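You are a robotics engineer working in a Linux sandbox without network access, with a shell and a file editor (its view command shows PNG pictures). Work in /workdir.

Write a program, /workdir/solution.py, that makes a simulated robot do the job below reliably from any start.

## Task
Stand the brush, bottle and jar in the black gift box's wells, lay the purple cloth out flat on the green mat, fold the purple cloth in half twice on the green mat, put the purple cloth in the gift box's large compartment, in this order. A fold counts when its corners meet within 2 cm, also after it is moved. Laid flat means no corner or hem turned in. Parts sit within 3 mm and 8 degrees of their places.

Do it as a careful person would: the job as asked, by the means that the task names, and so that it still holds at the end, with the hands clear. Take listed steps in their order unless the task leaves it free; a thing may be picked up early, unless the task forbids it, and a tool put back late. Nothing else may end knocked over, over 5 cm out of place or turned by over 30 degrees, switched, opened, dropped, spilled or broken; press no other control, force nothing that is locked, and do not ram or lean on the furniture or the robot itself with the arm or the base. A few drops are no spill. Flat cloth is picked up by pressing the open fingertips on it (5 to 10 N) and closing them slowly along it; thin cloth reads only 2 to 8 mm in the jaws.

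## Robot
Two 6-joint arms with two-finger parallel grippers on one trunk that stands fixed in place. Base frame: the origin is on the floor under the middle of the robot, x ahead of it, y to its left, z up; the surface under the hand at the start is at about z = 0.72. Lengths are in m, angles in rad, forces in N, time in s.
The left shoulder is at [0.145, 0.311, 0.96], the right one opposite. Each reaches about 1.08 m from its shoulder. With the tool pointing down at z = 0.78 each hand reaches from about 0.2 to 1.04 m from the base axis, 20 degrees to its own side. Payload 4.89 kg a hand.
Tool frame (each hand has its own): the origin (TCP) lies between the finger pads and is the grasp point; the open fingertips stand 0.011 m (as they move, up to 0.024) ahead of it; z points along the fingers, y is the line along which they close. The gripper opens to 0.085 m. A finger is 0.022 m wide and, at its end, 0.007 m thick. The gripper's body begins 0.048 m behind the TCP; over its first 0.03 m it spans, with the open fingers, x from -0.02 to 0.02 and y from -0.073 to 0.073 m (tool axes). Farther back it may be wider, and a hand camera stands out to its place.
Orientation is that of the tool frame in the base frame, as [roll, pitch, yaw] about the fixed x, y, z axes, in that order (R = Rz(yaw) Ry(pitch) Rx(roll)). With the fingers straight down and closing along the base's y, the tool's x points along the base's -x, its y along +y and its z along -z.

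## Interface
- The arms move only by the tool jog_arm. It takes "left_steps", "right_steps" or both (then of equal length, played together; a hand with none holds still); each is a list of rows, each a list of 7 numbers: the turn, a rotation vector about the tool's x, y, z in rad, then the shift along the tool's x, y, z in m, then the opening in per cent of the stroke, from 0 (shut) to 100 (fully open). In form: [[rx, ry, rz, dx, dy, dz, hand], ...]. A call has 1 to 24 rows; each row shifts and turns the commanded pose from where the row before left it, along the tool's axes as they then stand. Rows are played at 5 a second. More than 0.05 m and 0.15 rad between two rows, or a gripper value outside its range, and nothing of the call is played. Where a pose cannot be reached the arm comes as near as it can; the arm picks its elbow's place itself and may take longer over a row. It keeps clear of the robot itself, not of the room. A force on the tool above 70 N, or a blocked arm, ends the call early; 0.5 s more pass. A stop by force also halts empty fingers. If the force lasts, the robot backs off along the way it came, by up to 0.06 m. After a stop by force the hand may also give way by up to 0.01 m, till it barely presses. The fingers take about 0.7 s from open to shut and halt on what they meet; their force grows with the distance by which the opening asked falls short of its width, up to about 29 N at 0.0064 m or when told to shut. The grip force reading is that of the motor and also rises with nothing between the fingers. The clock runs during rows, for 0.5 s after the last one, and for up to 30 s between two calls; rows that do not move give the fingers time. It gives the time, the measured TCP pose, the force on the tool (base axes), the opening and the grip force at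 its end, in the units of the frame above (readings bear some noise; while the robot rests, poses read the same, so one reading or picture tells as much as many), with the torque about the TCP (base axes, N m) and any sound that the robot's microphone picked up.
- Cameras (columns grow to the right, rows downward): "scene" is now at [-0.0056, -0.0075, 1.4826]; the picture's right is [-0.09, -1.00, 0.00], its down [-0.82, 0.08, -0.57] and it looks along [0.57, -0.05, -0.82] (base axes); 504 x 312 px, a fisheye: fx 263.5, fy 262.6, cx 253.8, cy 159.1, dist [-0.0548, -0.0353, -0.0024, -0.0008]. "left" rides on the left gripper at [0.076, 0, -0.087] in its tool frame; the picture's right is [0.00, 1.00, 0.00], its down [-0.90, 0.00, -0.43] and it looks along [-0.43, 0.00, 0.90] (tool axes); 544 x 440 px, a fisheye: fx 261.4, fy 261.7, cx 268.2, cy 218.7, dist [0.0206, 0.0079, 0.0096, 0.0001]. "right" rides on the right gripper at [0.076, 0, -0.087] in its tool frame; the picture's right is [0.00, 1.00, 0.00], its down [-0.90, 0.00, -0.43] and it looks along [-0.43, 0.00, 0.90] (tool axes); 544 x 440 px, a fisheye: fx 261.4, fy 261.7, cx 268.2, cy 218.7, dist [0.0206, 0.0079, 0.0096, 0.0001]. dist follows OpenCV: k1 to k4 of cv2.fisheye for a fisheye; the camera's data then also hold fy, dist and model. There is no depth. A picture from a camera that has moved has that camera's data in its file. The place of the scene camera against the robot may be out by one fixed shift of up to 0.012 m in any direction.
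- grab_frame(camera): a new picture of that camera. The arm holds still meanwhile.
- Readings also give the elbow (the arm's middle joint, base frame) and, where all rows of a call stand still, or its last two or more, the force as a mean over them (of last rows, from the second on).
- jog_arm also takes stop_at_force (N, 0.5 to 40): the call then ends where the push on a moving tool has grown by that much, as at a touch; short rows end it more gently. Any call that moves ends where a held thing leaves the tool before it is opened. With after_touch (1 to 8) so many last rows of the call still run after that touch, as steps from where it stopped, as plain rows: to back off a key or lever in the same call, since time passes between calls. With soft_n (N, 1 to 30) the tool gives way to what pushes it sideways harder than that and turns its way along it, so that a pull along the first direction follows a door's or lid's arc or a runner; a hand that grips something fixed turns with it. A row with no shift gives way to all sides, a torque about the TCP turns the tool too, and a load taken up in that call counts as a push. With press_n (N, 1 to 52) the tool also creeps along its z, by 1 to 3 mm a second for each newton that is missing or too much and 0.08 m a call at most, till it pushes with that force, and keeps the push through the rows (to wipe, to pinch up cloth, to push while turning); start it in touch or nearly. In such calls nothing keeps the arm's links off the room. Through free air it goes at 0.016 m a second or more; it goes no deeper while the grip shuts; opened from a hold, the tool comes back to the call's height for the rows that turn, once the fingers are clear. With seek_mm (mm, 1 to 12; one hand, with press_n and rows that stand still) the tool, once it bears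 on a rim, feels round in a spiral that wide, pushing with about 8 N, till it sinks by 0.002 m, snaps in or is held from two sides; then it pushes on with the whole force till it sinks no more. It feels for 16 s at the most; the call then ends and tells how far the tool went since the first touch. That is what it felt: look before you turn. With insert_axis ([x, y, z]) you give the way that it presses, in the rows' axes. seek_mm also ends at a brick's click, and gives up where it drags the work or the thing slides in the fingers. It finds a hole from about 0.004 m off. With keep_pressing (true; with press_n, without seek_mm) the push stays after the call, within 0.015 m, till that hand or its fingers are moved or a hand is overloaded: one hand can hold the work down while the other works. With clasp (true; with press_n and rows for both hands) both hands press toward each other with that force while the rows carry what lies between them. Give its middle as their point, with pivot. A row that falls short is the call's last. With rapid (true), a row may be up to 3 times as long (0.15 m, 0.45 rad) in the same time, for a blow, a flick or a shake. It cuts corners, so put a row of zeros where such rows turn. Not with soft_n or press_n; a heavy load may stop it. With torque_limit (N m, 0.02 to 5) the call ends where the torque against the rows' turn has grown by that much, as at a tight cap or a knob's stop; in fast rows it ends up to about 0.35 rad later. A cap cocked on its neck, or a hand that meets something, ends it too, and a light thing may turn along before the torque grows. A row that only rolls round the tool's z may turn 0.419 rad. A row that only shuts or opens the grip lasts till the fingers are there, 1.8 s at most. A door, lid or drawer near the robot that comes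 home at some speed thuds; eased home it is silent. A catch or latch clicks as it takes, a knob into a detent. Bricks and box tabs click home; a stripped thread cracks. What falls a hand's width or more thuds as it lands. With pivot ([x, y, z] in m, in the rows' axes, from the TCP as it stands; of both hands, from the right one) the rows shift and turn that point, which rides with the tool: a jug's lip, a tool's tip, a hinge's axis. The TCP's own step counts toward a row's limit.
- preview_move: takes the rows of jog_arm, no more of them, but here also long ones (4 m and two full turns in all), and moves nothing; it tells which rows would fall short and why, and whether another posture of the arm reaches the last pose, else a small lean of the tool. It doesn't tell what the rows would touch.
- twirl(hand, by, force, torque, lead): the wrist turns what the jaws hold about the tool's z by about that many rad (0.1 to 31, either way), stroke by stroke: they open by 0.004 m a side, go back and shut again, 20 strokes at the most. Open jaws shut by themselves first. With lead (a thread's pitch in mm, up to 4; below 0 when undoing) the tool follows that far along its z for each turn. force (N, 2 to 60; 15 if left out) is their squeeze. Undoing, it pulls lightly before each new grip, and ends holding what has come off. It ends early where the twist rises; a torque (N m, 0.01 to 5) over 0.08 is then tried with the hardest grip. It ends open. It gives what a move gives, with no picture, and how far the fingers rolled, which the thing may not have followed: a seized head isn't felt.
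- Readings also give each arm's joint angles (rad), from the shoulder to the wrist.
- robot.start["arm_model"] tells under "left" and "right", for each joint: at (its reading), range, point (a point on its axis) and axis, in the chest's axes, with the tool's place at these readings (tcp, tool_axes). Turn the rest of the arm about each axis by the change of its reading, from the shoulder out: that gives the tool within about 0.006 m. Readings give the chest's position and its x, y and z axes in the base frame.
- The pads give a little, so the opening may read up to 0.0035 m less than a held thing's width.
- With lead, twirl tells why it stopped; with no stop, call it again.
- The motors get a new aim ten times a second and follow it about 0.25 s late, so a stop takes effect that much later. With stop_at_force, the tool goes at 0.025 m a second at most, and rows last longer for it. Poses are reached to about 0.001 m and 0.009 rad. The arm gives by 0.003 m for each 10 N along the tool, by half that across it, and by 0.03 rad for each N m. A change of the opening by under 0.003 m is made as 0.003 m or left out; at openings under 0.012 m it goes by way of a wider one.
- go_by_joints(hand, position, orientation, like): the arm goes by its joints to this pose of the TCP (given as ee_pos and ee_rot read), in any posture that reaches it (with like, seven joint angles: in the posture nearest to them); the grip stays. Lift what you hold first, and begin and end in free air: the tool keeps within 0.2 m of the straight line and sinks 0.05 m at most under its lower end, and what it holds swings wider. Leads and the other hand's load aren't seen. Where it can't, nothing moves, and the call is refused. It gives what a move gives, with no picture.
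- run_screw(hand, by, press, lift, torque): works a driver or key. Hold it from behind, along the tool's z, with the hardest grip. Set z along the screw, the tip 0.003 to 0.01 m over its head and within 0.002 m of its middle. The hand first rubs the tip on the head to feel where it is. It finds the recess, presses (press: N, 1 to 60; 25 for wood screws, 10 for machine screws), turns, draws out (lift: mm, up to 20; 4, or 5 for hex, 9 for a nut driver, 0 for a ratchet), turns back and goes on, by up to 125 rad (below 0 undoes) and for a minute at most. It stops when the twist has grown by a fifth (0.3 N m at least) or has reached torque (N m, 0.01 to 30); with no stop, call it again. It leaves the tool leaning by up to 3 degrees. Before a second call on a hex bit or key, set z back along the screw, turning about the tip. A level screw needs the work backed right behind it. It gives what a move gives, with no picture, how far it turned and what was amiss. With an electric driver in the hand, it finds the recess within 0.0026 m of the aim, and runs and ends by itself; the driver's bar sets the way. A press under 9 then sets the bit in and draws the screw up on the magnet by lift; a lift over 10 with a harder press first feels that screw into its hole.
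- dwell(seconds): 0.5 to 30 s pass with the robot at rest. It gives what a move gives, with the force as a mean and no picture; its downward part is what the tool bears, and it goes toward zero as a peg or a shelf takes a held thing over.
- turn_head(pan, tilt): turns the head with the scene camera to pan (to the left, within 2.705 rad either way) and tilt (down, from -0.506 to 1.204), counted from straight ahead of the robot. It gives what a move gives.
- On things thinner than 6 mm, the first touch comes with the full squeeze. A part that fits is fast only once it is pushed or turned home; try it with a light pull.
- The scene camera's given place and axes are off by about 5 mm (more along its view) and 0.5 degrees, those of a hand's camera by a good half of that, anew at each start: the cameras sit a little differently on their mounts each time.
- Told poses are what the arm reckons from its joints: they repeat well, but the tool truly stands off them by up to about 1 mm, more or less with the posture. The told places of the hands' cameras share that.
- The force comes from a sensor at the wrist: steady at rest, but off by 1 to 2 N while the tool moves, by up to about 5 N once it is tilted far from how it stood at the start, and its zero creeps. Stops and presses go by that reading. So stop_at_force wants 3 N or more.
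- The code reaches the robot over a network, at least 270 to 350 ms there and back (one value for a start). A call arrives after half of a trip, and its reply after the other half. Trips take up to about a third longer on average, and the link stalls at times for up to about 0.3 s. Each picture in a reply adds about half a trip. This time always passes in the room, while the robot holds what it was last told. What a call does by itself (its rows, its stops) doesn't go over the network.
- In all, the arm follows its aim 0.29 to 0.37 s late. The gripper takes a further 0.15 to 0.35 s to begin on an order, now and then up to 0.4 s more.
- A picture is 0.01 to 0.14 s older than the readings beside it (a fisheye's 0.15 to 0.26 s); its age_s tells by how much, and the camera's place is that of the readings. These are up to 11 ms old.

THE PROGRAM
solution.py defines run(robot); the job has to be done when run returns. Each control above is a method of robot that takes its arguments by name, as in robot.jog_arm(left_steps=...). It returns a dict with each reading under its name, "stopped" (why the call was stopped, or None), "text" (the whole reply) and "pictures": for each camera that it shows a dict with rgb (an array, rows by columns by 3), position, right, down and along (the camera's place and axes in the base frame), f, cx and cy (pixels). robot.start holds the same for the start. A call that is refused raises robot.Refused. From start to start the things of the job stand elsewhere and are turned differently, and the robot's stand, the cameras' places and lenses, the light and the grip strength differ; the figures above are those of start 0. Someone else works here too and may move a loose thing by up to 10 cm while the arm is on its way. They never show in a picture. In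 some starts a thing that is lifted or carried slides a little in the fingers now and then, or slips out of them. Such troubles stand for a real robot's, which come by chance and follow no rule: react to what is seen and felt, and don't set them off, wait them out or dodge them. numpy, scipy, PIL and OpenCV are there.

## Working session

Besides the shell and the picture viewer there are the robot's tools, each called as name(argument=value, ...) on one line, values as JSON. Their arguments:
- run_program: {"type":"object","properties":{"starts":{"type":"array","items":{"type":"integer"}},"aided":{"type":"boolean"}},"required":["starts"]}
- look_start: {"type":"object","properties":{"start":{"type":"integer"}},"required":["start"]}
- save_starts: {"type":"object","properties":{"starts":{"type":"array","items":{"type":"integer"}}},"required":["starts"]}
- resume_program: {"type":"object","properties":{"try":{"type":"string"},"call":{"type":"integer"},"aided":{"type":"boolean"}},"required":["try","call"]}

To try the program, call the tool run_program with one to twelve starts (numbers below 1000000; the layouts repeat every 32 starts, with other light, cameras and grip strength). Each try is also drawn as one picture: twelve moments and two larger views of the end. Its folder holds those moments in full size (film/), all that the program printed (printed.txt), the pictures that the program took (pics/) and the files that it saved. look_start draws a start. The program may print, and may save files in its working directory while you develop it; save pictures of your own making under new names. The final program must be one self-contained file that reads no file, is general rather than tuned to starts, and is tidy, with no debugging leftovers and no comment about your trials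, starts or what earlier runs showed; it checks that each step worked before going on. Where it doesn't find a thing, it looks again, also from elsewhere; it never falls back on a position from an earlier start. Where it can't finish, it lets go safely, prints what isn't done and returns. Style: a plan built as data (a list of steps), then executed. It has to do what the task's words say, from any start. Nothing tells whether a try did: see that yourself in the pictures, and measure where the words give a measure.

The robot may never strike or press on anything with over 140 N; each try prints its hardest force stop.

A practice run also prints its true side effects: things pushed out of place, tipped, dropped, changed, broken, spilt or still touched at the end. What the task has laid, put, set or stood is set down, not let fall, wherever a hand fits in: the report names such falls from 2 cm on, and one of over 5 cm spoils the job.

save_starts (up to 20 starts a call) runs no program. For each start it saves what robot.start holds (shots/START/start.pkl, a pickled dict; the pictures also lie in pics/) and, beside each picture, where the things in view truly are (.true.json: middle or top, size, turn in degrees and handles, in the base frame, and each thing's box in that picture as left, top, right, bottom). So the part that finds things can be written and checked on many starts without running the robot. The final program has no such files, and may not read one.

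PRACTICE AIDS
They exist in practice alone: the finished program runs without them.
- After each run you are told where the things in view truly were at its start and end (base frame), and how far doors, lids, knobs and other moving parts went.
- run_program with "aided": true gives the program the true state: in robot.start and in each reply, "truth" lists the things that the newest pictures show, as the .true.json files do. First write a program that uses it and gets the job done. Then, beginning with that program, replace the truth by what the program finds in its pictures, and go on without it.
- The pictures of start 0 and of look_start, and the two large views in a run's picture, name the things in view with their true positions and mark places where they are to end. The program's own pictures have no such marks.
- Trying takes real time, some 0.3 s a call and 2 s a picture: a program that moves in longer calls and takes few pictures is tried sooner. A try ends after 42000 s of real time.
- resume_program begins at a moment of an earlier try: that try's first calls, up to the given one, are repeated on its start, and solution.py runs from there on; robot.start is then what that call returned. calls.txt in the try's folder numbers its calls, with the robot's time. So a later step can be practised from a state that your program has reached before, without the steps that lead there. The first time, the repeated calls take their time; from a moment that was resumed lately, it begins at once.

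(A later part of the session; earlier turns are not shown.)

```bash
cd /workdir; cat dev/parts.py; cat t/mockf.py t/mockrun.py t/g3.py t/g5.py t/score.py t/sub.py; ls runs | tail -20
```

```text
# ---------------------------------------------------------------- standing the parts in their wells

# `held` is the hand's frame in the part's own; `pick` and `put` are the hand's poses at either end.
Carry = namedtuple("Carry", "cost hand held pick put opening")


class Fitter:
    """Stands the parts in the box's wells."""

    def __init__(self, room):
        self.room, self.arms = room, room.arms
        self.whims = {}          # extra costs that vary the choice of grip from one attempt to the next
        self.doubted = None      # where a part was thought to be when it last seemed to have been moved
        self.carried = None

    def seat(self, part):
        return self.room.box * Frame(at_height(part.well, WELL_FLOOR), np.eye(3))

    def strain(self, hand, q, width, play, obstacles):
        """How awkward it is to come down to q with the fingers `play` wider than `width`; infinite where that cannot be done."""
        arms = self.arms
        if arms.stretch(hand, q) > -0.002 or arms.cramp(hand, q) > -0.002 or arms.twist(hand, q) > arms.ROLL - 0.15:
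            return np.inf
        free = min(clearance(shifted(q, z=z), width + play, obstacles) for z in (0.0, 0.015, 0.035))
        if free < -0.001 or any(clearance(q, width + gap, obstacles) < -0.001 for gap in np.arange(-0.005, play, 0.008)):
            return np.inf
        return 60 * max(0.008 - free, 0) + 0.04 * arms.twist(hand, q) + 12 * self.room.crowding(hand, q)

    def grasps(self, part, frame, pitch):
        """The ways to grip the part with the fingers pitched so, each as (cost, hand's pose, its frame in the part's)."""
        lying = frame.tilt() > 0.8
        aim = frame(UP * (min(0.028, part.height / 2) if lying else part.hold))
        if lying:
            depth, yaws = 0.005, bearing(frame.axes[:, 2]) + np.array([0, np.pi])
        else:
            depth = (part.hold - part.lowest - 0.011 * np.sin(abs(pitch))) / np.cos(pitch)
            yaws = np.arange(24) * np.pi / 12 if part.round else bearing(frame.axes[:, 1]) + np.array([0, np.pi])
        for yaw in yaws:
            slope = 0.0 if part.round else np.arcsin(-frame.axes[:2, 2] @ heading(yaw))
            upright = frame if part.round else Frame(frame.place, turned(UP * yaw) @ turned([0, -slope, 0]) @ turned(UP * np.pi / 2))
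            square = frame_of(pose(aim, aim[2], yaw, heading(yaw) * (pitch + slope)))
            back = Frame(UP * (depth - fingertip(part.width)), np.eye(3))
            for roll in (0.0,) if part.round else (0.0, -0.12, 0.12, -0.24, 0.24):
                rolled = Frame(aim, turned(at_height(heading(yaw), 0) * roll) @ square.axes)
                yield 3 * abs(roll), pose_of(rolled * back), upright.inverse() * square * back

    def best_carry(self, part, goals, pitches):
        """The least awkward way to take the part to one of the goals (frames), or None."""
        frame, obstacles, best = self.room.parts[part.name], self.room.obstacles(part), None
        for hand, pitch in itertools.product(HANDS, pitches):
            picks = []
            for cost, q, held in self.grasps(part, frame, pitch):
                q = self.arms.unwound(hand, q)
                cost += 1.5 * abs(pitch) + self.whims[hand] @ heading(q[3])
                picks += [(cost + extra + self.strain(hand, q, part.width, play, obstacles), q, held, part.width + play)
                          for extra, play in ((0.0, 0.02), (0.15, 0.008))]
            picks = sorted((each for each in picks if np.isfinite(each[0])), key=lambda each: each[0])
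            for (cost, pick, held, opening), goal in itertools.product(picks[:1 if part.round and frame.tilt() < 0.8 else 4], goals):
                put = self.arms.unwound(hand, pose_of(goal * held))
                total = cost + self.strain(hand, put, part.width, 0.008, obstacles)
                if total < (np.inf if best is None else best.cost):
                    best = Carry(total, hand, held, pick, put, opening)
        return best

    def free_spot(self, part):
        """A place on the mat, clear of the things, that both hands come near."""
        room = self.room
        spots = [room.spot(*offset) for offset in itertools.product(np.linspace(-0.15, 0.15, 7), repeat=2)]
        obstacles = room.obstacles(part)[:, :2]
        return min(spots, key=lambda xy: max(length(xy - self.arms.shoulder[hand][:2]) for hand in HANDS)
                   + 5 * max(0.0, 0.13 - np.linalg.norm(obstacles - xy, axis=1).min()))

    def plan(self, part):
        """The next carry, and whether it ends in the well; else it ends on the mat, upright where it can."""
        frame, spot = self.room.parts[part.name], self.free_spot(part)
        spins = [Frame((0, 0, 0), turned(UP * yaw)) for yaw in np.arange(24) * np.pi / 12]
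        standing = [Frame(at_height(spot, TABLE), spin.axes) for spin in spins]
        gentle, near_spot = (0.0, -0.08, 0.08, -0.16, 0.16, -0.25, 0.25, -0.35, 0.35, -0.45), length(frame.place[:2] - spot) < 0.1
        if frame.tilt() < 0.8:
            carry = self.best_carry(part, [self.seat(part) * spin for spin in spins[::1 if part.round else 12]], gentle)
            home = carry is not None and (carry.cost < 1.6 or near_spot)
            carry = carry if home else self.best_carry(part, standing, gentle)
        else:
            axes = turned(UP * (bearing(-self.room.to_box) - bearing(frame.axes[:, 2]))) @ frame.axes
            lying = Frame(at_height(spot, TABLE + part.width / 2) - axes[:, 2] * part.height / 2, axes)
            home, carry = False, near_spot and self.best_carry(part, standing, (-1.0, -1.1)) or self.best_carry(part, [lying], gentle)
        if carry is None:
            self.draw_clear(part)
            raise Trouble(f"there was no room to grip the {part.name}")
        return carry, home

    def draw_clear(self, part):
        """Press the fingertips on a part, and draw it a little way from what hems it in."""
        room, arms, frame = self.room, self.arms, self.room.parts[part.name]
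        points, obstacles = frame(np.vstack([piece.points for piece in part.pieces])), room.obstacles(part)
        middle, body = frame(UP * part.height / 2)[:2], np.vstack([np.linspace(a, b, 8) for a, b in zip(points, points[::-1])])[:, :2]

        def freedom(way):
            gaps = [np.linalg.norm(obstacles[:, None, :2] - body - share * way, axis=2).min() for share in (0.3, 0.6, 1.0)]
            return np.mean(gaps) + 0.1 * way @ unit(room.mat - middle)
        way, hand = max(ring(0.03, 16), key=freedom), room.handiest(middle)
        q = arms.unwound(hand, pose(middle, points[:, 2].max() + fingertip(0.012), bearing(leftward(way))), np.pi)
        q = arms.within_reach(hand, q)
        q = shifted(q, -q[4:] * fingertip(0.012))
        DBG.log("draw clear", way, q)  # dbg
        room.bring({hand: shifted(q, z=0.06)}, 0.012)
        arms.go(hand, shifted(q, z=0.012), rest=1)
        arms.go(hand, shifted(q, z=-0.012), step=0.004, stop_at_force=3)
        arms.go(hand, shifted(arms.pose(hand), way), step=0.004, press_n=4)
        arms.go(hand, shifted(arms.pose(hand), z=0.05))
        room.parts[part.name] = Frame(frame.place + at_height(way, 0), frame.axes)

    def still_there(self, part, hand):
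        """Whether one more picture shows the part where it was measured, or it was measured there twice."""
        known = self.room.parts[part.name]
        view = self.arms.look(hand)
        if not view.shows(known(UP * part.height)) or self.doubted is not None and length(self.doubted - known.place) < 0.003:
            return True
        frame, overlap = part_closely(part, [view], known, (1.5,))
        moved = view.cast(frame(UP * part.hold), TABLE) - view.cast(known(UP * part.hold), TABLE)
        DBG.log("still there", round(overlap, 2), moved * 1000)  # dbg
        self.doubted = None if overlap > 0.4 and length(moved) < 0.004 else known.place
        return self.doubted is None

    def pick(self, part, carry):
        """Grip the part; returns the hand's frame in the part's own."""
        arms, hand = self.arms, carry.hand
        self.room.bring({hand: shifted(carry.pick, z=0.075)}, STROKE)
        if not self.still_there(part, hand):
            raise Trouble(f"the {part.name} has been moved")
        arms.go(hand, shifted(carry.pick, z=0.045), grip=carry.opening, rest=1)
        if not arms.go(hand, carry.pick, step=0.006, stop_at_force=4):
            arms.go(hand, carry.pick, rest=1)
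        DBG.log("down", (arms.place(hand) - carry.pick[:3]) * 1000, arms.readings[hand + "_force"])  # dbg
        if arms.place(hand)[2] - carry.pick[2] > 0.004:
            raise Trouble(f"the fingers met something on the way to the {part.name}")
        error = frame_of(carry.pick).inverse() * arms.frame(hand)
        arms.play({hand: [(arms.pose(hand), opening) for opening in (part.width + 0.004, part.width - 0.003, 0.0, 0.0)]})
        DBG.log("gripped", arms.opening(hand), arms.squeeze(hand), error.place * 1000)  # dbg
        self.carried = (part, carry)
        if not self.holds(part, hand):
            raise Trouble(f"the fingers missed the {part.name}")
        return carry.held * Frame(error.place * (1, 0, 1), error.axes)

    def holds(self, part, hand):
        return part.width - 0.006 < self.arms.opening(hand) < part.width + 0.003 and self.arms.squeeze(hand) > 3

    def carry_over(self, part, carry):
        """Lift the part just over what lies on its way, and bring it above its goal."""
        arms, hand = self.arms, carry.hand
        obstacles = self.room.obstacles(part)
        way = np.linspace(arms.place(hand)[:2], carry.put[:2], 12)
        near = np.linalg.norm(obstacles[:, None, :2] - way, axis=2).min(1) < 0.09
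        z = obstacles[near, 2].max(initial=TABLE + 0.01) + 0.016 + length(carry.held.place)
        arms.go(hand, shifted(arms.pose(hand), z=0.015), step=0.008)
        arms.go(hand, arms.raised(hand, z), shifted(carry.put, z=max(z - carry.put[2], 0.02)), step=0.03, rest=2)
        if not self.holds(part, hand):
            raise Slip(f"the {part.name} slipped from the fingers")

    def lower(self, hand, put):
        """Lower the held part to `put`; True unless it comes to bear well above that."""
        arms = self.arms
        arms.go(hand, shifted(put, z=0.018), step=0.012, rest=1)
        arms.go(hand, shifted(put, z=0.016), rest=1)
        arms.go(hand, shifted(put, z=-0.006), step=0.002, stop_at_force=4)
        DBG.log("lowered", (arms.place(hand) - put[:3]) * 1000, arms.readings[hand + "_force"])  # dbg
        return arms.place(hand)[2] - put[2] < 0.0035

    def let_go(self, part, hand):
        arms, self.carried = self.arms, None
        arms.set_grips({hand: max(part.width, arms.opening(hand)) + 0.008}, 4)
        arms.go(hand, shifted(arms.pose(hand), z=0.05), step=0.015)

    def put_down(self):
        """Set a part that is still held back where it was taken, and open the fingers."""
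        if self.carried:
            part, carry = self.carried
            with contextlib.suppress(Trouble):
                if self.holds(part, carry.hand):
                    self.carry_over(part, carry._replace(put=carry.pick))
            with contextlib.suppress(Trouble):
                if self.arms.opening(carry.hand) > 0.008 and self.arms.squeeze(carry.hand) > 3:
                    self.arms.go(carry.hand, shifted(self.arms.pose(carry.hand), z=-0.2), step=0.005, stop_at_force=4)
            self.let_go(part, carry.hand)

    def insert(self, part, carry, held):
        """Lower the held part into its well and let go; True if it was felt to sink in."""
        room, arms, hand = self.room, self.arms, carry.hand
        spin = self.seat(part).inverse() * frame_of(carry.put) * carry.held.inverse()
        box, share = box_closely([arms.look(hand)], room.box, room.filled)
        DBG.log("box check", share, (box.place - room.box.place) * 1000)  # dbg
        if share < 0.5 or length(box(at_height(part.well, 0)) - room.box(at_height(part.well, 0))) > 0.0025:
            room.find_box(hand)
        put = arms.unwound(hand, pose_of(self.seat(part) * spin * held))
        if length(arms.place(hand)[:2] - put[:2]) > 0.01:
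            room.bring({hand: shifted(put, z=0.03)})
        sunk = self.lower(hand, put)
        if not sunk:
            DBG.inhand("stuck", self, part, hand, held)  # dbg
            arms.play({hand: [(arms.pose(hand), 0.0)] * 3}, press_n=8, seek_mm=4, insert_axis=list(-arms.frame(hand).axes[2]))
            DBG.log("seek", (arms.place(hand) - put[:3]) * 1000, arms.readings["text"][:80], arms.readings["text"][-300:])  # dbg
            sunk = arms.place(hand)[2] - put[2] < 0.0035
        left_at = (arms.frame(hand) * held.inverse()).place
        room.parts[part.name] = Frame(at_height(left_at[:2], self.seat(part).place[2]), (self.seat(part) * spin).axes)
        self.let_go(part, hand)
        return sunk

    def look_at(self, hand, frame):
        return self.room.views_of(hand, frame.place[:2], self.room.LOW + 0.005, (-1.57, 1.57))

    def seen_sunk(self, part, views, expected):
        """Whether the part is seen where it is expected, sunk in a well."""
        frame, overlap = part_closely(part, views, expected, sunk=INSERT_TOP - WELL_FLOOR)
        off = expected.inverse() * frame
        skew = 0.0 if part.round else abs(wrap(bearing(off.axes[:, 0]), np.pi))
        DBG.log("seated?", part.name, round(overlap, 2), off.place * 1000, round(np.degrees(skew), 1)); DBG.seat(part)  # dbg
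        return overlap > 0.4 and length(off.place[:2]) < 0.004 and off.place[2] < 0.0035 and skew < 0.1

    def sits(self, part, hand):
        """Whether the part is seen in its well, with the box measured afresh."""
        room = self.room
        room.filled.add(part.well)
        room.find_box(hand)
        if self.seen_sunk(part, self.look_at(hand, self.seat(part)), self.seat(part)):
            room.parts[part.name] = self.seat(part)
        else:
            room.filled.discard(part.well)
        return part.well in room.filled

    def stand(self, part, attempt):
        """Take the part to its well, by way of the mat if it lies on its side or is hard to get at."""
        room = self.room
        self.whims = {hand: room.dice.normal(size=2) * 0.1 * min(attempt, 3) for hand in HANDS}
        room.filled.discard(part.well)
        for _ in range(5):
            if part.name not in room.parts:
                room.find_part(part)
            looker = room.handiest(room.parts[part.name].place[:2])
            if not room.measure_part(part, looker):
                room.find_part(part)
                continue
            carry, home = self.plan(part)
            DBG.log("carry", part.name, home, round(carry.cost, 2), carry.hand, carry.pick, carry.put, carry.opening)  # dbg
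            if home:
                if carry.hand != looker and not room.measure_part(part, carry.hand):
                    continue
                room.find_box(carry.hand)
                carry, home = self.plan(part)
            held = self.pick(part, carry)
            self.carry_over(part, carry)
            if home:
                sunk, left_at = self.insert(part, carry, held), room.parts[part.name]
                if sunk and self.seen_sunk(part, self.look_at(carry.hand, left_at), left_at) or self.sits(part, carry.hand):
                    room.filled.add(part.well)
                    return
                raise Trouble(f"the {part.name} does not sit in its well")
            self.lower(carry.hand, carry.put)
            self.let_go(part, carry.hand)
            room.parts[part.name] = frame_of(carry.put) * carry.held.inverse()
        raise Trouble(f"the {part.name} could not be brought to its well")

    def review(self, attempt):
        """Look at each part in its well once more, and stand it there again if it has come out."""
        room = self.room
        hand = room.handiest(self.seat(PARTS[0]).place[:2])
        views = room.find_box(hand)
        for part in PARTS:
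            if not self.seen_sunk(part, views, self.seat(part)) and not self.sits(part, hand):
                self.stand(part, attempt)
"""mock run of the final (stripped) build"""
import sys, time, traceback, types, os
src=open('/workdir/t/mock.py').read()
src=src.replace("def truth_of(s):","import time, traceback, types\nDBG=types.SimpleNamespace(); V={}; variant=lambda n:{}\ndef truth_of(s):",1)
exec(compile(src,'mock.py','exec'))
import sys
sys.argv=sys.argv[:1]
exec(open('/workdir/t/mockf.py').read())
T,r,room=setup(3)
r2=Mock(3); 
W=Workplace.__init__
def init(s,robot): W(s,robot); robot.arms=s.arms
Workplace.__init__=init
run(r2)
exec(open('/workdir/t/geo.py').read())
def measures(o):
    near=np.linalg.norm(o.points[:,None]-o.corners,axis=2).min(0)
    quad=(o.corners*1000).astype(np.float32)
    d=np.array([cv2.pointPolygonTest(quad,tuple(p*1000),True) for p in o.points])
    hull=cv2.convexHull((o.points*1000).astype(np.float32))
    notch=max(cv2.pointPolygonTest(hull,tuple(p*1000),True) for p in o.points)
    return 'gaps %4.1f near %4.1f blunt %4.1f in %4.1f out %4.1f notch %4.1f'%(o.gaps.max()*1000,near.max()*1000,o.blunt.max()*1000,d.max(),-d.min(),notch)+' sides '+str((o.sides*1000).round())
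for s in (200,201,202,203,204,205,206,207,209,210):
    A=crop.timed(s); L=open(f'/workdir/runs/030_start{s}/printed.txt').read().split('\n')
    for key,z in (('half again: done',0.725),('layers of the purple cloth: done',0.725),('large compartment: done',0.737)):
        t=[float(l.split()[0]) for l in L if key in l][-1]
        V2=[view(f) for tt,f in A if tt<=t+0.6][-2:]
        o=cloth_outline(V2,V2[0].place[:2],z=z); print(s,key[:6],measures(o))
exec(open('/workdir/t/geo.py').read())
tiles=[]
for a,b in ((730,731),(782,783)):
  for n,m in ((a,b),(b,a)):
    v=view(P(208,n),0.003); here=frame_of(tool(P(208,n)))(UP*0.024)[:2]; there=frame_of(tool(P(208,m)))(UP*0.024)[:2]
    inward, steps = unit(there - here), np.arange(0.09, 0.175, 0.001)
    lines = here + np.arange(0, 0.045, 0.005)[:, None, None] * inward
    im=v.rgb.copy(); im[purpleness(v)<=0]//=2
    for side in (1,-1):
        points = at_height(lines + side * steps[:, None] * leftward(inward), TABLE + 0.004)
        S=v.shows(points); Q=v.sample(purpleness(v),points)>0
        print(n,side,'shown',S[:,25:60].all(1).astype(int),'count',90+Q.sum(1),'last',[90+(np.flatnonzero(q).max()+1 if q.any() else 0) for q in Q])
        for p in v.project(points[::4,::5]).reshape(-1,2): cv2.circle(im,tuple(int(x) for x in p),1,(255,255,0),-1)
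    tiles.append(im)
Image.fromarray(np.vstack([np.hstack(tiles[:2]),np.hstack(tiles[2:])])).save('/workdir/v/a.png')
import numpy as np, itertools
C={200:[[0.809, 0.106, 0.74], [0.81, 0.114, 0.735], [0.772, 0.086, 0.738], [0.781, 0.109, 0.75]],
201:[[0.701, -0.317, 0.748], [0.698, -0.323, 0.735], [0.699, -0.314, 0.733], [0.693, -0.317, 0.746]],
202:[[0.78, 0.159, 0.75], [0.784, 0.156, 0.735], [0.783, 0.156, 0.734], [0.78, 0.159, 0.733]],
203:[[0.867, 0.241, 0.752], [0.86, 0.243, 0.733], [0.853, 0.207, 0.745], [0.825, 0.233, 0.733]],
204:[[0.571, -0.244, 0.739], [0.569, -0.252, 0.733], [0.57, -0.244, 0.735], [0.575, -0.246, 0.738]],
205:[[0.673, -0.308, 0.737], [0.666, -0.314, 0.745], [0.666, -0.302, 0.733], [0.671, -0.316, 0.738]],
206:[[0.691, -0.274, 0.743], [0.679, -0.277, 0.746], [0.673, -0.271, 0.742], [0.69, -0.284, 0.743]],
207:[[0.818, -0.055, 0.735], [0.817, -0.051, 0.735], [0.809, -0.062, 0.734], [0.809, -0.059, 0.745]],
209:[[0.811, 0.003, 0.733], [0.813, 0.012, 0.733], [0.814, 0.005, 0.737], [0.814, 0.008, 0.739]],
210:[[0.624, -0.289, 0.733], [0.621, -0.283, 0.733], [0.628, -0.271, 0.741], [0.588, -0.304, 0.733]]}
for s,c in C.items():
    c=np.array(c); print(s, round(1000*max(np.linalg.norm(a-b) for a,b in itertools.combinations(c,2)),1), round(1000*max(np.linalg.norm((a-b)[:2]) for a,b in itertools.combinations(c,2)),1))
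def sub(path, old, new, count=1):
    s = open(path).read()
    assert s.count(old) >= 1, (path, old)
    open(path, 'w').write(s.replace(old, new, count))
def between(path, first, last, new):
    """replace from the start of `first` up to (not including) `last`"""
    s = open(path).read(); i = s.index(first); j = len(s) if last is None else s.index(last, i + 1)
    open(path, 'w').write(s[:i] + new + s[j:])
027_start147
027_start162
027_start176
027_start179
028_start147
028_start179
029_start147
029_start179
030_start200
030_start201
030_start202
030_start203
030_start204
030_start205
030_start206
030_start207
030_start208
030_start209
030_start210
030_start211
```

```bash
cd /workdir; for s in 200 201 202 203 204 205 206 207 208 209 210 211; do echo "== $s"; cut -c1-150 runs/030_start$s/printed.txt | grep -v "^$" | sed -e 's/the purple cloth/PC/g' | awk '{printf "%s | ", $0} END {print ""}' | sed -e 's/  */ /g' ; done
```

```text
== 200
 10 s find the green mat and the gift box: done | 89 s calibrate the hands' cameras: done | 235 s stand the brush in its well: done | 308 s stand the bottle in its well: done | 383 s stand the jar in its well: done | 694 s lay PC out flat on the green mat: done | 781 s fold PC in half: done | 825 s fold PC in half again: the fingers missed PC | 896 s fold PC in half again: done | 982 s even up the layers of PC: done | 1049 s put PC in the large compartment: done | 1063 s see that the parts still stand in their wells: done | 1070 s The job is done. | 
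== 201
 10 s find the green mat and the gift box: done | 87 s calibrate the hands' cameras: done | 196 s stand the brush in its well: done | 318 s stand the bottle in its well: done | 395 s stand the jar in its well: done | 522 s it slipped from the fingers | 943 s lay PC out flat on the green mat: done | 1020 s fold PC in half: done | 1080 s fold PC in half again: the corners of PC do not meet | 1308 s PC slipped from the fingers | 1507 s lay PC out flat on the green mat: done | 1584 s fold PC in half: done | 1651 s fold PC in half again: done | 1694 s even up the layers of PC: done | 1755 s put PC in the large compartment: done | 1768 s see that the parts still stand in their wells: done | 1776 s The job is done. | 
== 202
 10 s find the green mat and the gift box: done | 89 s calibrate the hands' cameras: done | 190 s stand the brush in its well: done | 368 s stand the bottle in its well: it slipped from the fingers | 487 s stand the bottle in its well: done | 565 s stand the jar in its well: done | 932 s lay PC out flat on the green mat: done | 1014 s fold PC in half: done | 1086 s fold PC in half again: done | 1128 s even up the layers of PC: done | 1188 s put PC in the large compartment: done | 1201 s see that the parts still stand in their wells: done | 1210 s The job is done. | 
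== 203
 10 s find the green mat and the gift box: done | 89 s calibrate the hands' cameras: done | 211 s stand the brush in its well: done | 286 s stand the bottle in its well: done | 331 s stand the jar in its well: the fingers missed the jar | 421 s stand the jar in its well: done | 798 s lay PC out flat on the green mat: done | 882 s fold PC in half: done | 961 s fold PC in half again: done | 1006 s even up the layers of PC: done | 1072 s put PC in the large compartment: done | 1085 s see that the parts still stand in their wells: done | 1092 s The job is done. | 
== 204
 10 s find the green mat and the gift box: done | 87 s calibrate the hands' cameras: done | 181 s stand the brush in its well: done | 251 s stand the bottle in its well: done | 340 s stand the jar in its well: done | 668 s lay PC out flat on the green mat: done | 741 s fold PC in half: done | 801 s fold PC in half again: done | 843 s even up the layers of PC: done | 908 s put PC in the large compartment: done | 922 s see that the parts still stand in their wells: done | 928 s The job is done. | 
== 205
 10 s find the green mat and the gift box: done | 87 s calibrate the hands' cameras: done | 152 s stand the brush in its well: it slipped from the fingers | 266 s stand the brush in its well: done | 358 s stand the bottle in its well: done | 459 s stand the jar in its well: done | 943 s lay PC out flat on the green mat: done | 1007 s fold PC in half: done | 1068 s fold PC in half again: done | 1112 s even up the layers of PC: done | 1171 s put PC in the large compartment: done | 1184 s see that the parts still stand in their wells: done | 1192 s The job is done. | 
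== 206
 10 s find the green mat and the gift box: done | 87 s calibrate the hands' cameras: done | 188 s stand the brush in its well: done | 260 s stand the bottle in its well: done | 338 s stand the jar in its well: done | 927 s lay PC out flat on the green mat: done | 996 s fold PC in half: done | 1066 s fold PC in half again: the corners of PC do not meet | 1502 s lay PC out flat on the green mat: done | 1578 s fold PC in half: done | 1640 s fold PC in half again: done | 1682 s even up the layers of PC: done | 1749 s put PC in the large compartment: done | 1762 s see that the parts still stand in their wells: done | 1769 s The job is done. | 
== 207
 10 s find the green mat and the gift box: done | 89 s calibrate the hands' cameras: done | 241 s stand the brush in its well: done | 293 s stand the bottle in its well: it slipped from the fingers | 384 s stand the bottle in its well: done | 480 s stand the jar in its well: done | 618 s it slipped from the fingers | 1057 s lay PC out flat on the green mat: done | 1127 s fold PC in half: done | 1201 s fold PC in half again: done | 1244 s even up the layers of PC: done | 1309 s put PC in the large compartment: done | 1335 s see that the parts still stand in their wells: done | 1343 s The job is done. | 
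== 208
 11 s find the green mat and the gift box: done | 93 s calibrate the hands' cameras: done | 240 s stand the brush in its well: done | 310 s stand the bottle in its well: done | 433 s stand the jar in its well: done | 929 s lay PC out flat on the green mat: done | 1026 s fold PC in half: done | 1026 s fold PC in half again: there is no room to pinch PC | 1034 s fold PC in half again: there is no room to pinch PC | 1043 s fold PC in half again: there is no room to pinch PC | 1052 s fold PC in half again: there is no room to pinch PC | 1652 s lay PC out flat on the green mat: done | 1711 s fold PC in half: the ridge is 2.9 mm thick, and the hems lie [114. 111. 133. 128.] mm from it | 1784 s lay PC out flat on the green mat: done | 1846 s fold PC in half: the ridge is 2.3 mm thick, and the hems lie [ 95. 101. 130. 126.] mm from it | 1991 s lay PC out flat on the green mat: done | 2049 s fold PC in half: the ridge is 2.9 mm thick, and the hems lie [116. 108. 128. 130.] mm from it | 2194 s lay PC out flat on the green mat: done | 2246 s fold PC in half: the ridge is 2.9 mm thick, and the hems lie [116. 113. 131. 126.] mm from it | 2407 s lay PC out flat on the green mat: done | 2493 s fold PC in half: done | 2493 s fold PC in half again: there is no room to pinch PC | 2502 s fold PC in half again: there is no room to pinch PC | 2511 s fold PC in half again: there is no room to pinch PC | 2520 s fold PC in half again: there is no room to pinch PC | 2602 s it slipped from the fingers | 3062 s PC slipped from the fingers | 3062 s lay PC out flat on the green mat: PC does not come flat | 3066 s lay PC out flat on the green mat: PC does not come flat | 3066 s lay PC out flat on the green mat: PC does not come flat | 3074 s Not done: lay PC out flat on the green mat; fold PC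 in half; fold PC in half again; even up the lay | 
== 209
 10 s find the green mat and the gift box: done | 85 s calibrate the hands' cameras: done | 180 s stand the brush in its well: done | 252 s stand the bottle in its well: done | 339 s stand the jar in its well: done | 871 s lay PC out flat on the green mat: done | 951 s fold PC in half: done | 1020 s fold PC in half again: done | 1063 s even up the layers of PC: done | 1128 s put PC in the large compartment: done | 1142 s see that the parts still stand in their wells: done | 1149 s The job is done. | 
== 210
 10 s find the green mat and the gift box: done | 87 s calibrate the hands' cameras: done | 152 s stand the brush in its well: the fingers missed the brush | 266 s stand the brush in its well: done | 338 s stand the bottle in its well: done | 408 s stand the jar in its well: done | 456 s there is no room to pinch PC | 1190 s lay PC out flat on the green mat: done | 1258 s fold PC in half: done | 1323 s fold PC in half again: the corners of PC do not meet | 1627 s lay PC out flat on the green mat: done | 1702 s fold PC in half: done | 1772 s fold PC in half again: done | 1815 s even up the layers of PC: done | 1882 s put PC in the large compartment: done | 1896 s see that the parts still stand in their wells: done | 1903 s The job is done. | 
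== 211
 10 s find the green mat and the gift box: done | 92 s calibrate the hands' cameras: done | 209 s stand the brush in its well: done | 280 s stand the bottle in its well: the bottle has been moved | 400 s stand the bottle in its well: done | 494 s stand the jar in its well: done | 725 s PC slipped from the fingers | 767 s it slipped from the fingers | 1864 s lay PC out flat on the green mat: done | 1948 s fold PC in half: done | 2027 s fold PC in half again: the corners of PC do not meet | 3004 s lay PC out flat on the green mat: PC does not come flat | 3004 s lay PC out flat on the green mat: PC does not come flat | 3004 s lay PC out flat on the green mat: PC does not come flat | 3012 s Not done: lay PC out flat on the green mat; fold PC in half; fold PC in half again; even up the lay | 
```

```bash
cd /workdir; cat t/mock.py; cat t/geo.py; cat t/crop.py
```

```text
"""dry run of the cloth steps on a kinematic stand-in (no physics)"""
import sys, os, pickle, json, glob
import numpy as np
sys.path.insert(0,'/workdir/t')
os.makedirs('/tmp/mock_start4',exist_ok=True); os.chdir('/tmp/mock_start4')
src=open('/workdir/solution.py').read(); exec(compile(src,'solution.py','exec'),globals())
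def truth_of(s):
    T={}
    for f in glob.glob(f'/workdir/shots/{s}/pics/*.true.json'):
        j=json.load(open(f))
        for t in (j if isinstance(j,list) else j['things']): T[t['name']]=t
    return T
class Mock:
    class Refused(Exception): pass
    def __init__(s,n):
        s.start=pickle.load(open(f'/workdir/shots/{n}/start.pkl','rb')); s.r={k:v for k,v in s.start.items() if k!='pictures'}; s.worst=(9,); s.lean=0; s.short=0
    def reply(s,**k): return dict(s.r,text='',**k)
    def frame(s,h): return Frame(s.r[h+'_ee_pos'],Rotation.from_euler('xyz',s.r[h+'_ee_rot']).as_matrix())
    def jog_arm(s,**k):
        stopped=None; hands=[h for h in HANDS if h+'_steps' in k]
        for i in range(len(k[hands[0]+'_steps'])):
            for h in hands:
                row=np.array(k[h+'_steps'][i]); m=3 if k.get('rapid') else 1
                if length(row[:3])>0.15*m and not (length(row[:2])<1e-6 and abs(row[2])<0.419) or length(row[3:6])>0.05*m or not -1e-9<=row[6]<=100+1e-9: raise s.Refused(str(row))
                old=s.frame(h); f=old*Frame(row[3:6],turned(row[:3])); op=row[6]*0.00085
                if 'stop_at_force' in k and (f(UP*fingertip(op))[2]<TABLE+0.001 or f.place[2]>0.95 and i>2): stopped='touch'
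                s.r[h+'_ee_pos']=f.place; s.r[h+'_ee_rot']=Rotation.from_matrix(f.axes).as_euler('xyz')
                s.r[h+'_opening']=max(op,0.0031); s.r[h+'_grasp_force']=20*(op==0)
                dy=wrap(pose_of(f)[3]-pose_of(old)[3]-s.arms.posture(h,pose_of(f))[0]+s.arms.posture(h,pose_of(old))[0])
                j=list(s.r[h+'_joint angles']); j[6]+=dy*(1 if h=='left' else -1); s.r[h+'_joint angles']=j
                if os.environ.get('X') and (length(pose_of(f)[4:])>0.8 or s.arms.stretch(h,pose_of(f))>0.012): print(h,pose_of(f).round(2),round(s.arms.stretch(h,pose_of(f)),3),[x.name for x in traceback.extract_stack()[-8:-3]])
                s.lean=max(s.lean,length(pose_of(f)[4:])); s.short=max(s.short,s.arms.stretch(h,pose_of(f)))
            a=s.arms.apart({h:pose_of(s.frame(h)) for h in HANDS}); s.worst=min(s.worst,(round(a,3),traceback.extract_stack()[-5].name,traceback.extract_stack()[-6].name))
            if a<0 and os.environ.get('W'): print(round(a,3),traceback.extract_stack()[-5].name,traceback.extract_stack()[-6].name,[pose_of(s.frame(h)).round(2).tolist() for h in HANDS])
            s.r['t']+=0.2
            if stopped: break
        s.r['t']+=1
        return s.reply(stopped=stopped)
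    def grab_frame(s,camera): return s.reply(pictures=s.start['pictures'],stopped=None)
    def turn_head(s,**k): return s.reply(stopped=None)
def poly(c,pts,room): 
    P=np.array([c+room.out*a+room.left*b for a,b in pts]); return Outline(np.vstack([np.linspace(a,b,40,endpoint=False) for a,b in zip(P,np.roll(P,-1,0))]),False)
def setup(n):
    T=truth_of(n); r=Mock(n); room=Workplace(r); r.arms=room.arms; b=T['black gift box']; DBG.arms=room.arms; DBG.truth=T
    room.box=Frame(np.array(b['centre'])-UP*0.015,turned(UP*np.radians(b['yaw']))); room.mat=np.array(T['green mat']['top'][:2])
    room.to_box=max([heading(np.radians(T['green mat']['yaw'])+k*np.pi/2) for k in range(4)],key=lambda w:w@(room.box.place[:2]-room.mat))
    room.out=max(leftward(room.to_box),-leftward(room.to_box),key=lambda w:w[0]); room.left=leftward(room.out)
    room.box_hand='left' if room.to_box@room.left>0 else 'right'
    bd=T.get('care set board'); c=np.array(bd.get('centre',bd.get('top'))[:2]) if bd else room.mat+0.39*room.to_box
    room.board=at_height(c+oblong(BOARD[:2],0.005)[0]@np.array([heading(np.radians(bd['yaw'])),leftward(heading(np.radians(bd['yaw'])))] if bd else [room.to_box,room.out]),TABLE+0.008)
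    return T,r,room
if __name__=='__main__':
  for n in map(int,sys.argv[1:]):
    T,r,room=setup(n); Workplace.PATIENCE=1e9; H=Pincher(room); S=Spreader(H); F=Folder(H); V['cap']=1e9; t0=time.time()
    for p in PARTS: room.parts[p.name]=Fitter(room).seat(p)
    h=SIDE/2; sq=[(h,h),(-h,h),(-h,-h),(h,-h)]; sg=1 if room.box_hand=='left' else -1
    script=[lambda xy:poly(np.array(T['purple cloth']['centre'][:2]),[(0.1,0),(0,0.06),(-0.07,0),(0,-0.08)],room)]*2+[
      lambda xy:poly(xy,[(0,-0.3*sg),(0.06,-0.05*sg),(0,0.03*sg),(-0.06,-0.05*sg)],room),
      lambda xy:poly(xy,[(-0.06,0),(0.14,-0.19),(0.14,0.19)],room),
      lambda xy:poly(xy,[(h,0.1),(-h,0.1),(-h,-0.1),(h,-0.1)],room),
      lambda xy:poly(xy,[(0.1,h),(-0.13,h),(-0.13,-h),(0.1,-h)],room),
      ] if os.environ.get('FULL') else [lambda xy:poly(S.work_spot(),sq,room)]*2
    def rect(xy,lead,a,b):
        P=np.array([xy+lead*a*i+leftward(lead)*b*j for i,j in ((1,1),(-1,1),(-1,-1),(1,-1))]); return Outline(np.vstack([np.linspace(p,q,40,endpoint=False) for p,q in zip(P,np.roll(P,-1,0))]),False)
    def cloth_outline(views,near,*a,**k):
        xy=np.array(near[:2])
        if len(F.folds)==2: return rect(xy,F.folds[1],h/2,h/2)
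        if len(F.folds)==1: return rect(xy,F.folds[0],h/2,h)
        return script.pop(0)(xy) if script else poly(xy,sq,room)
    marks=[]
    DBG.heights=lambda *a:None; Pincher.corner_heights=(lambda f:lambda s,o:f(s,o)*0)(Pincher.corner_heights)
    def log(*a):
        if a[0]=='TROUBLE': print('   ',n,a[1],[f.name for f in traceback.extract_tb(a[1].__traceback__)])
        elif os.environ.get('L') and isinstance(a[0],str) and a[0].strip() in ('uncurl','lean','laying','slide','iron','take fold','stowing','stow hand','pat'):
            with np.printoptions(precision=2,suppress=True): print(*a)
    DBG.log=log
    def mark(t): marks.append('%s %.3f %.2f'%(t,r.worst[0],r.lean)); r.worst=(9,); r.lean=0
    st=Pincher.still_there; Pincher.still_there=lambda s,*a: st(s,*a) or True; room.find_box=lambda h:None; hr=F.hem_reaches; F.hem_reaches=lambda h:(hr(h),[0.13])[1]
    try:
        V.update(variant(int(os.environ.get('K',n)))); V["cap"]=1e9; S.lay_flat(0); o=H.find(); mark('flat')
        for i in range(4): S.iron(o,i); S.crimp(o,i); S.uncurl(o,i); o=H.find()
        mark("iron"); S.turn_over(o); mark("over"); H.seen_at=S.mat_spot(); F.fold_once(0); mark('f1'); F.fold_again(0); mark('f2'); F.even_up(0); mark('even'); F.stow(0); mark('stow'); res='ok'
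    except Trouble as t: res=str(t)+str([f.name for f in traceback.extract_tb(t.__traceback__)])
    except IndexError: res='script ran out'
    Pincher.still_there=st
    print(n,res,len(script),'t',round(r.r['t']),' | '.join(marks),'short',round(r.short,3),'work',S.work_spot().round(2),'mat',room.mat.round(2),S.mat_spot().round(2),round(time.time()-t0))
import sys; sys.argv=sys.argv[:1]
exec(open('/workdir/t/mockf.py').read())
sys.path.insert(0,'/workdir/t')
import crop
from PIL import Image
def view(f,opening=0.085):
    j=json.load(open(f[:-4]+'.json')); j['rgb']=np.array(Image.open(f).convert('RGB')); return View(j,opening,(0,0))
def P(s,n,run='030'): return glob.glob(f'/workdir/runs/{run}_start{s}/pics/{n:03d}_*.png')[0]
def tool(f):
    v=view(f); R=np.array([[0,1,0],[-0.9,0,-0.43],[-0.43,0,0.9]]).T; R=Rotation.from_matrix(R).as_matrix(); A=v.axes@R.T; return pose_of(Frame(v.place-A@(0.076,0,-0.087),A))
np.set_printoptions(precision=3,suppress=True,linewidth=200)
"""crop.py RUN first last [cols] [size]: montage of the pictures, cropped round the cloth"""
import sys, glob, os, numpy as np, cv2
from PIL import Image, ImageDraw
def crop(f,size):
    im=np.array(Image.open(f).convert('RGB')); r,g,b=np.log(cv2.GaussianBlur(im.astype(np.float32),(0,0),0.7)+6).transpose(2,0,1)
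    m=(np.minimum(r+b-2*g-0.36,2*np.minimum(r-g+0.03,b-g-0.15))>0).astype(np.uint8)
    m=cv2.morphologyEx(m,cv2.MORPH_OPEN,np.ones((5,5),np.uint8))
    n,l,st,_=cv2.connectedComponentsWithStats(m)
    if n>1:
        x,y,w,h,_=st[1+st[1:,4].argmax()]; s=max(w,h)//2+14; cx,cy=x+w//2,y+h//2
        I=Image.fromarray(im).crop((cx-s,cy-s,cx+s,cy+s))
    else: I=Image.fromarray(im)
    I=I.resize((size,size),Image.BICUBIC); ImageDraw.Draw(I).text((2,2),f.split('_start')[1][:3]+' '+os.path.basename(f)[:-4],fill=(255,255,0)); return I
def mont(F,cols,size,out='/workdir/v/a.png'):
    W=Image.new('RGB',(cols*size,(len(F)+cols-1)//cols*size))
    for k,f in enumerate(F): W.paste(crop(f,size),(k%cols*size,k//cols*size))
    W.save(out)
def files(run,a,b): return [f for f in sorted(glob.glob(f'/workdir/runs/{run}/pics/*.png'),key=lambda f:int(os.path.basename(f).split('_')[0])) if a<=int(os.path.basename(f).split('_')[0])<=b]
if __name__=='__main__':
    mont(files(sys.argv[1],int(sys.argv[2]),int(sys.argv[3])),int(sys.argv[4]),int(sys.argv[5]))
def timed(s,run='030'):
    run=f'{run}_start{s}'; A=files(run,1,9999)
    calls=[l.split() for l in open(f'/workdir/runs/{run}/calls.txt') if l[0].isdigit()]
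    return list(zip([float(c[1]) for c in calls if c[3]=='grab_frame'],A))
```

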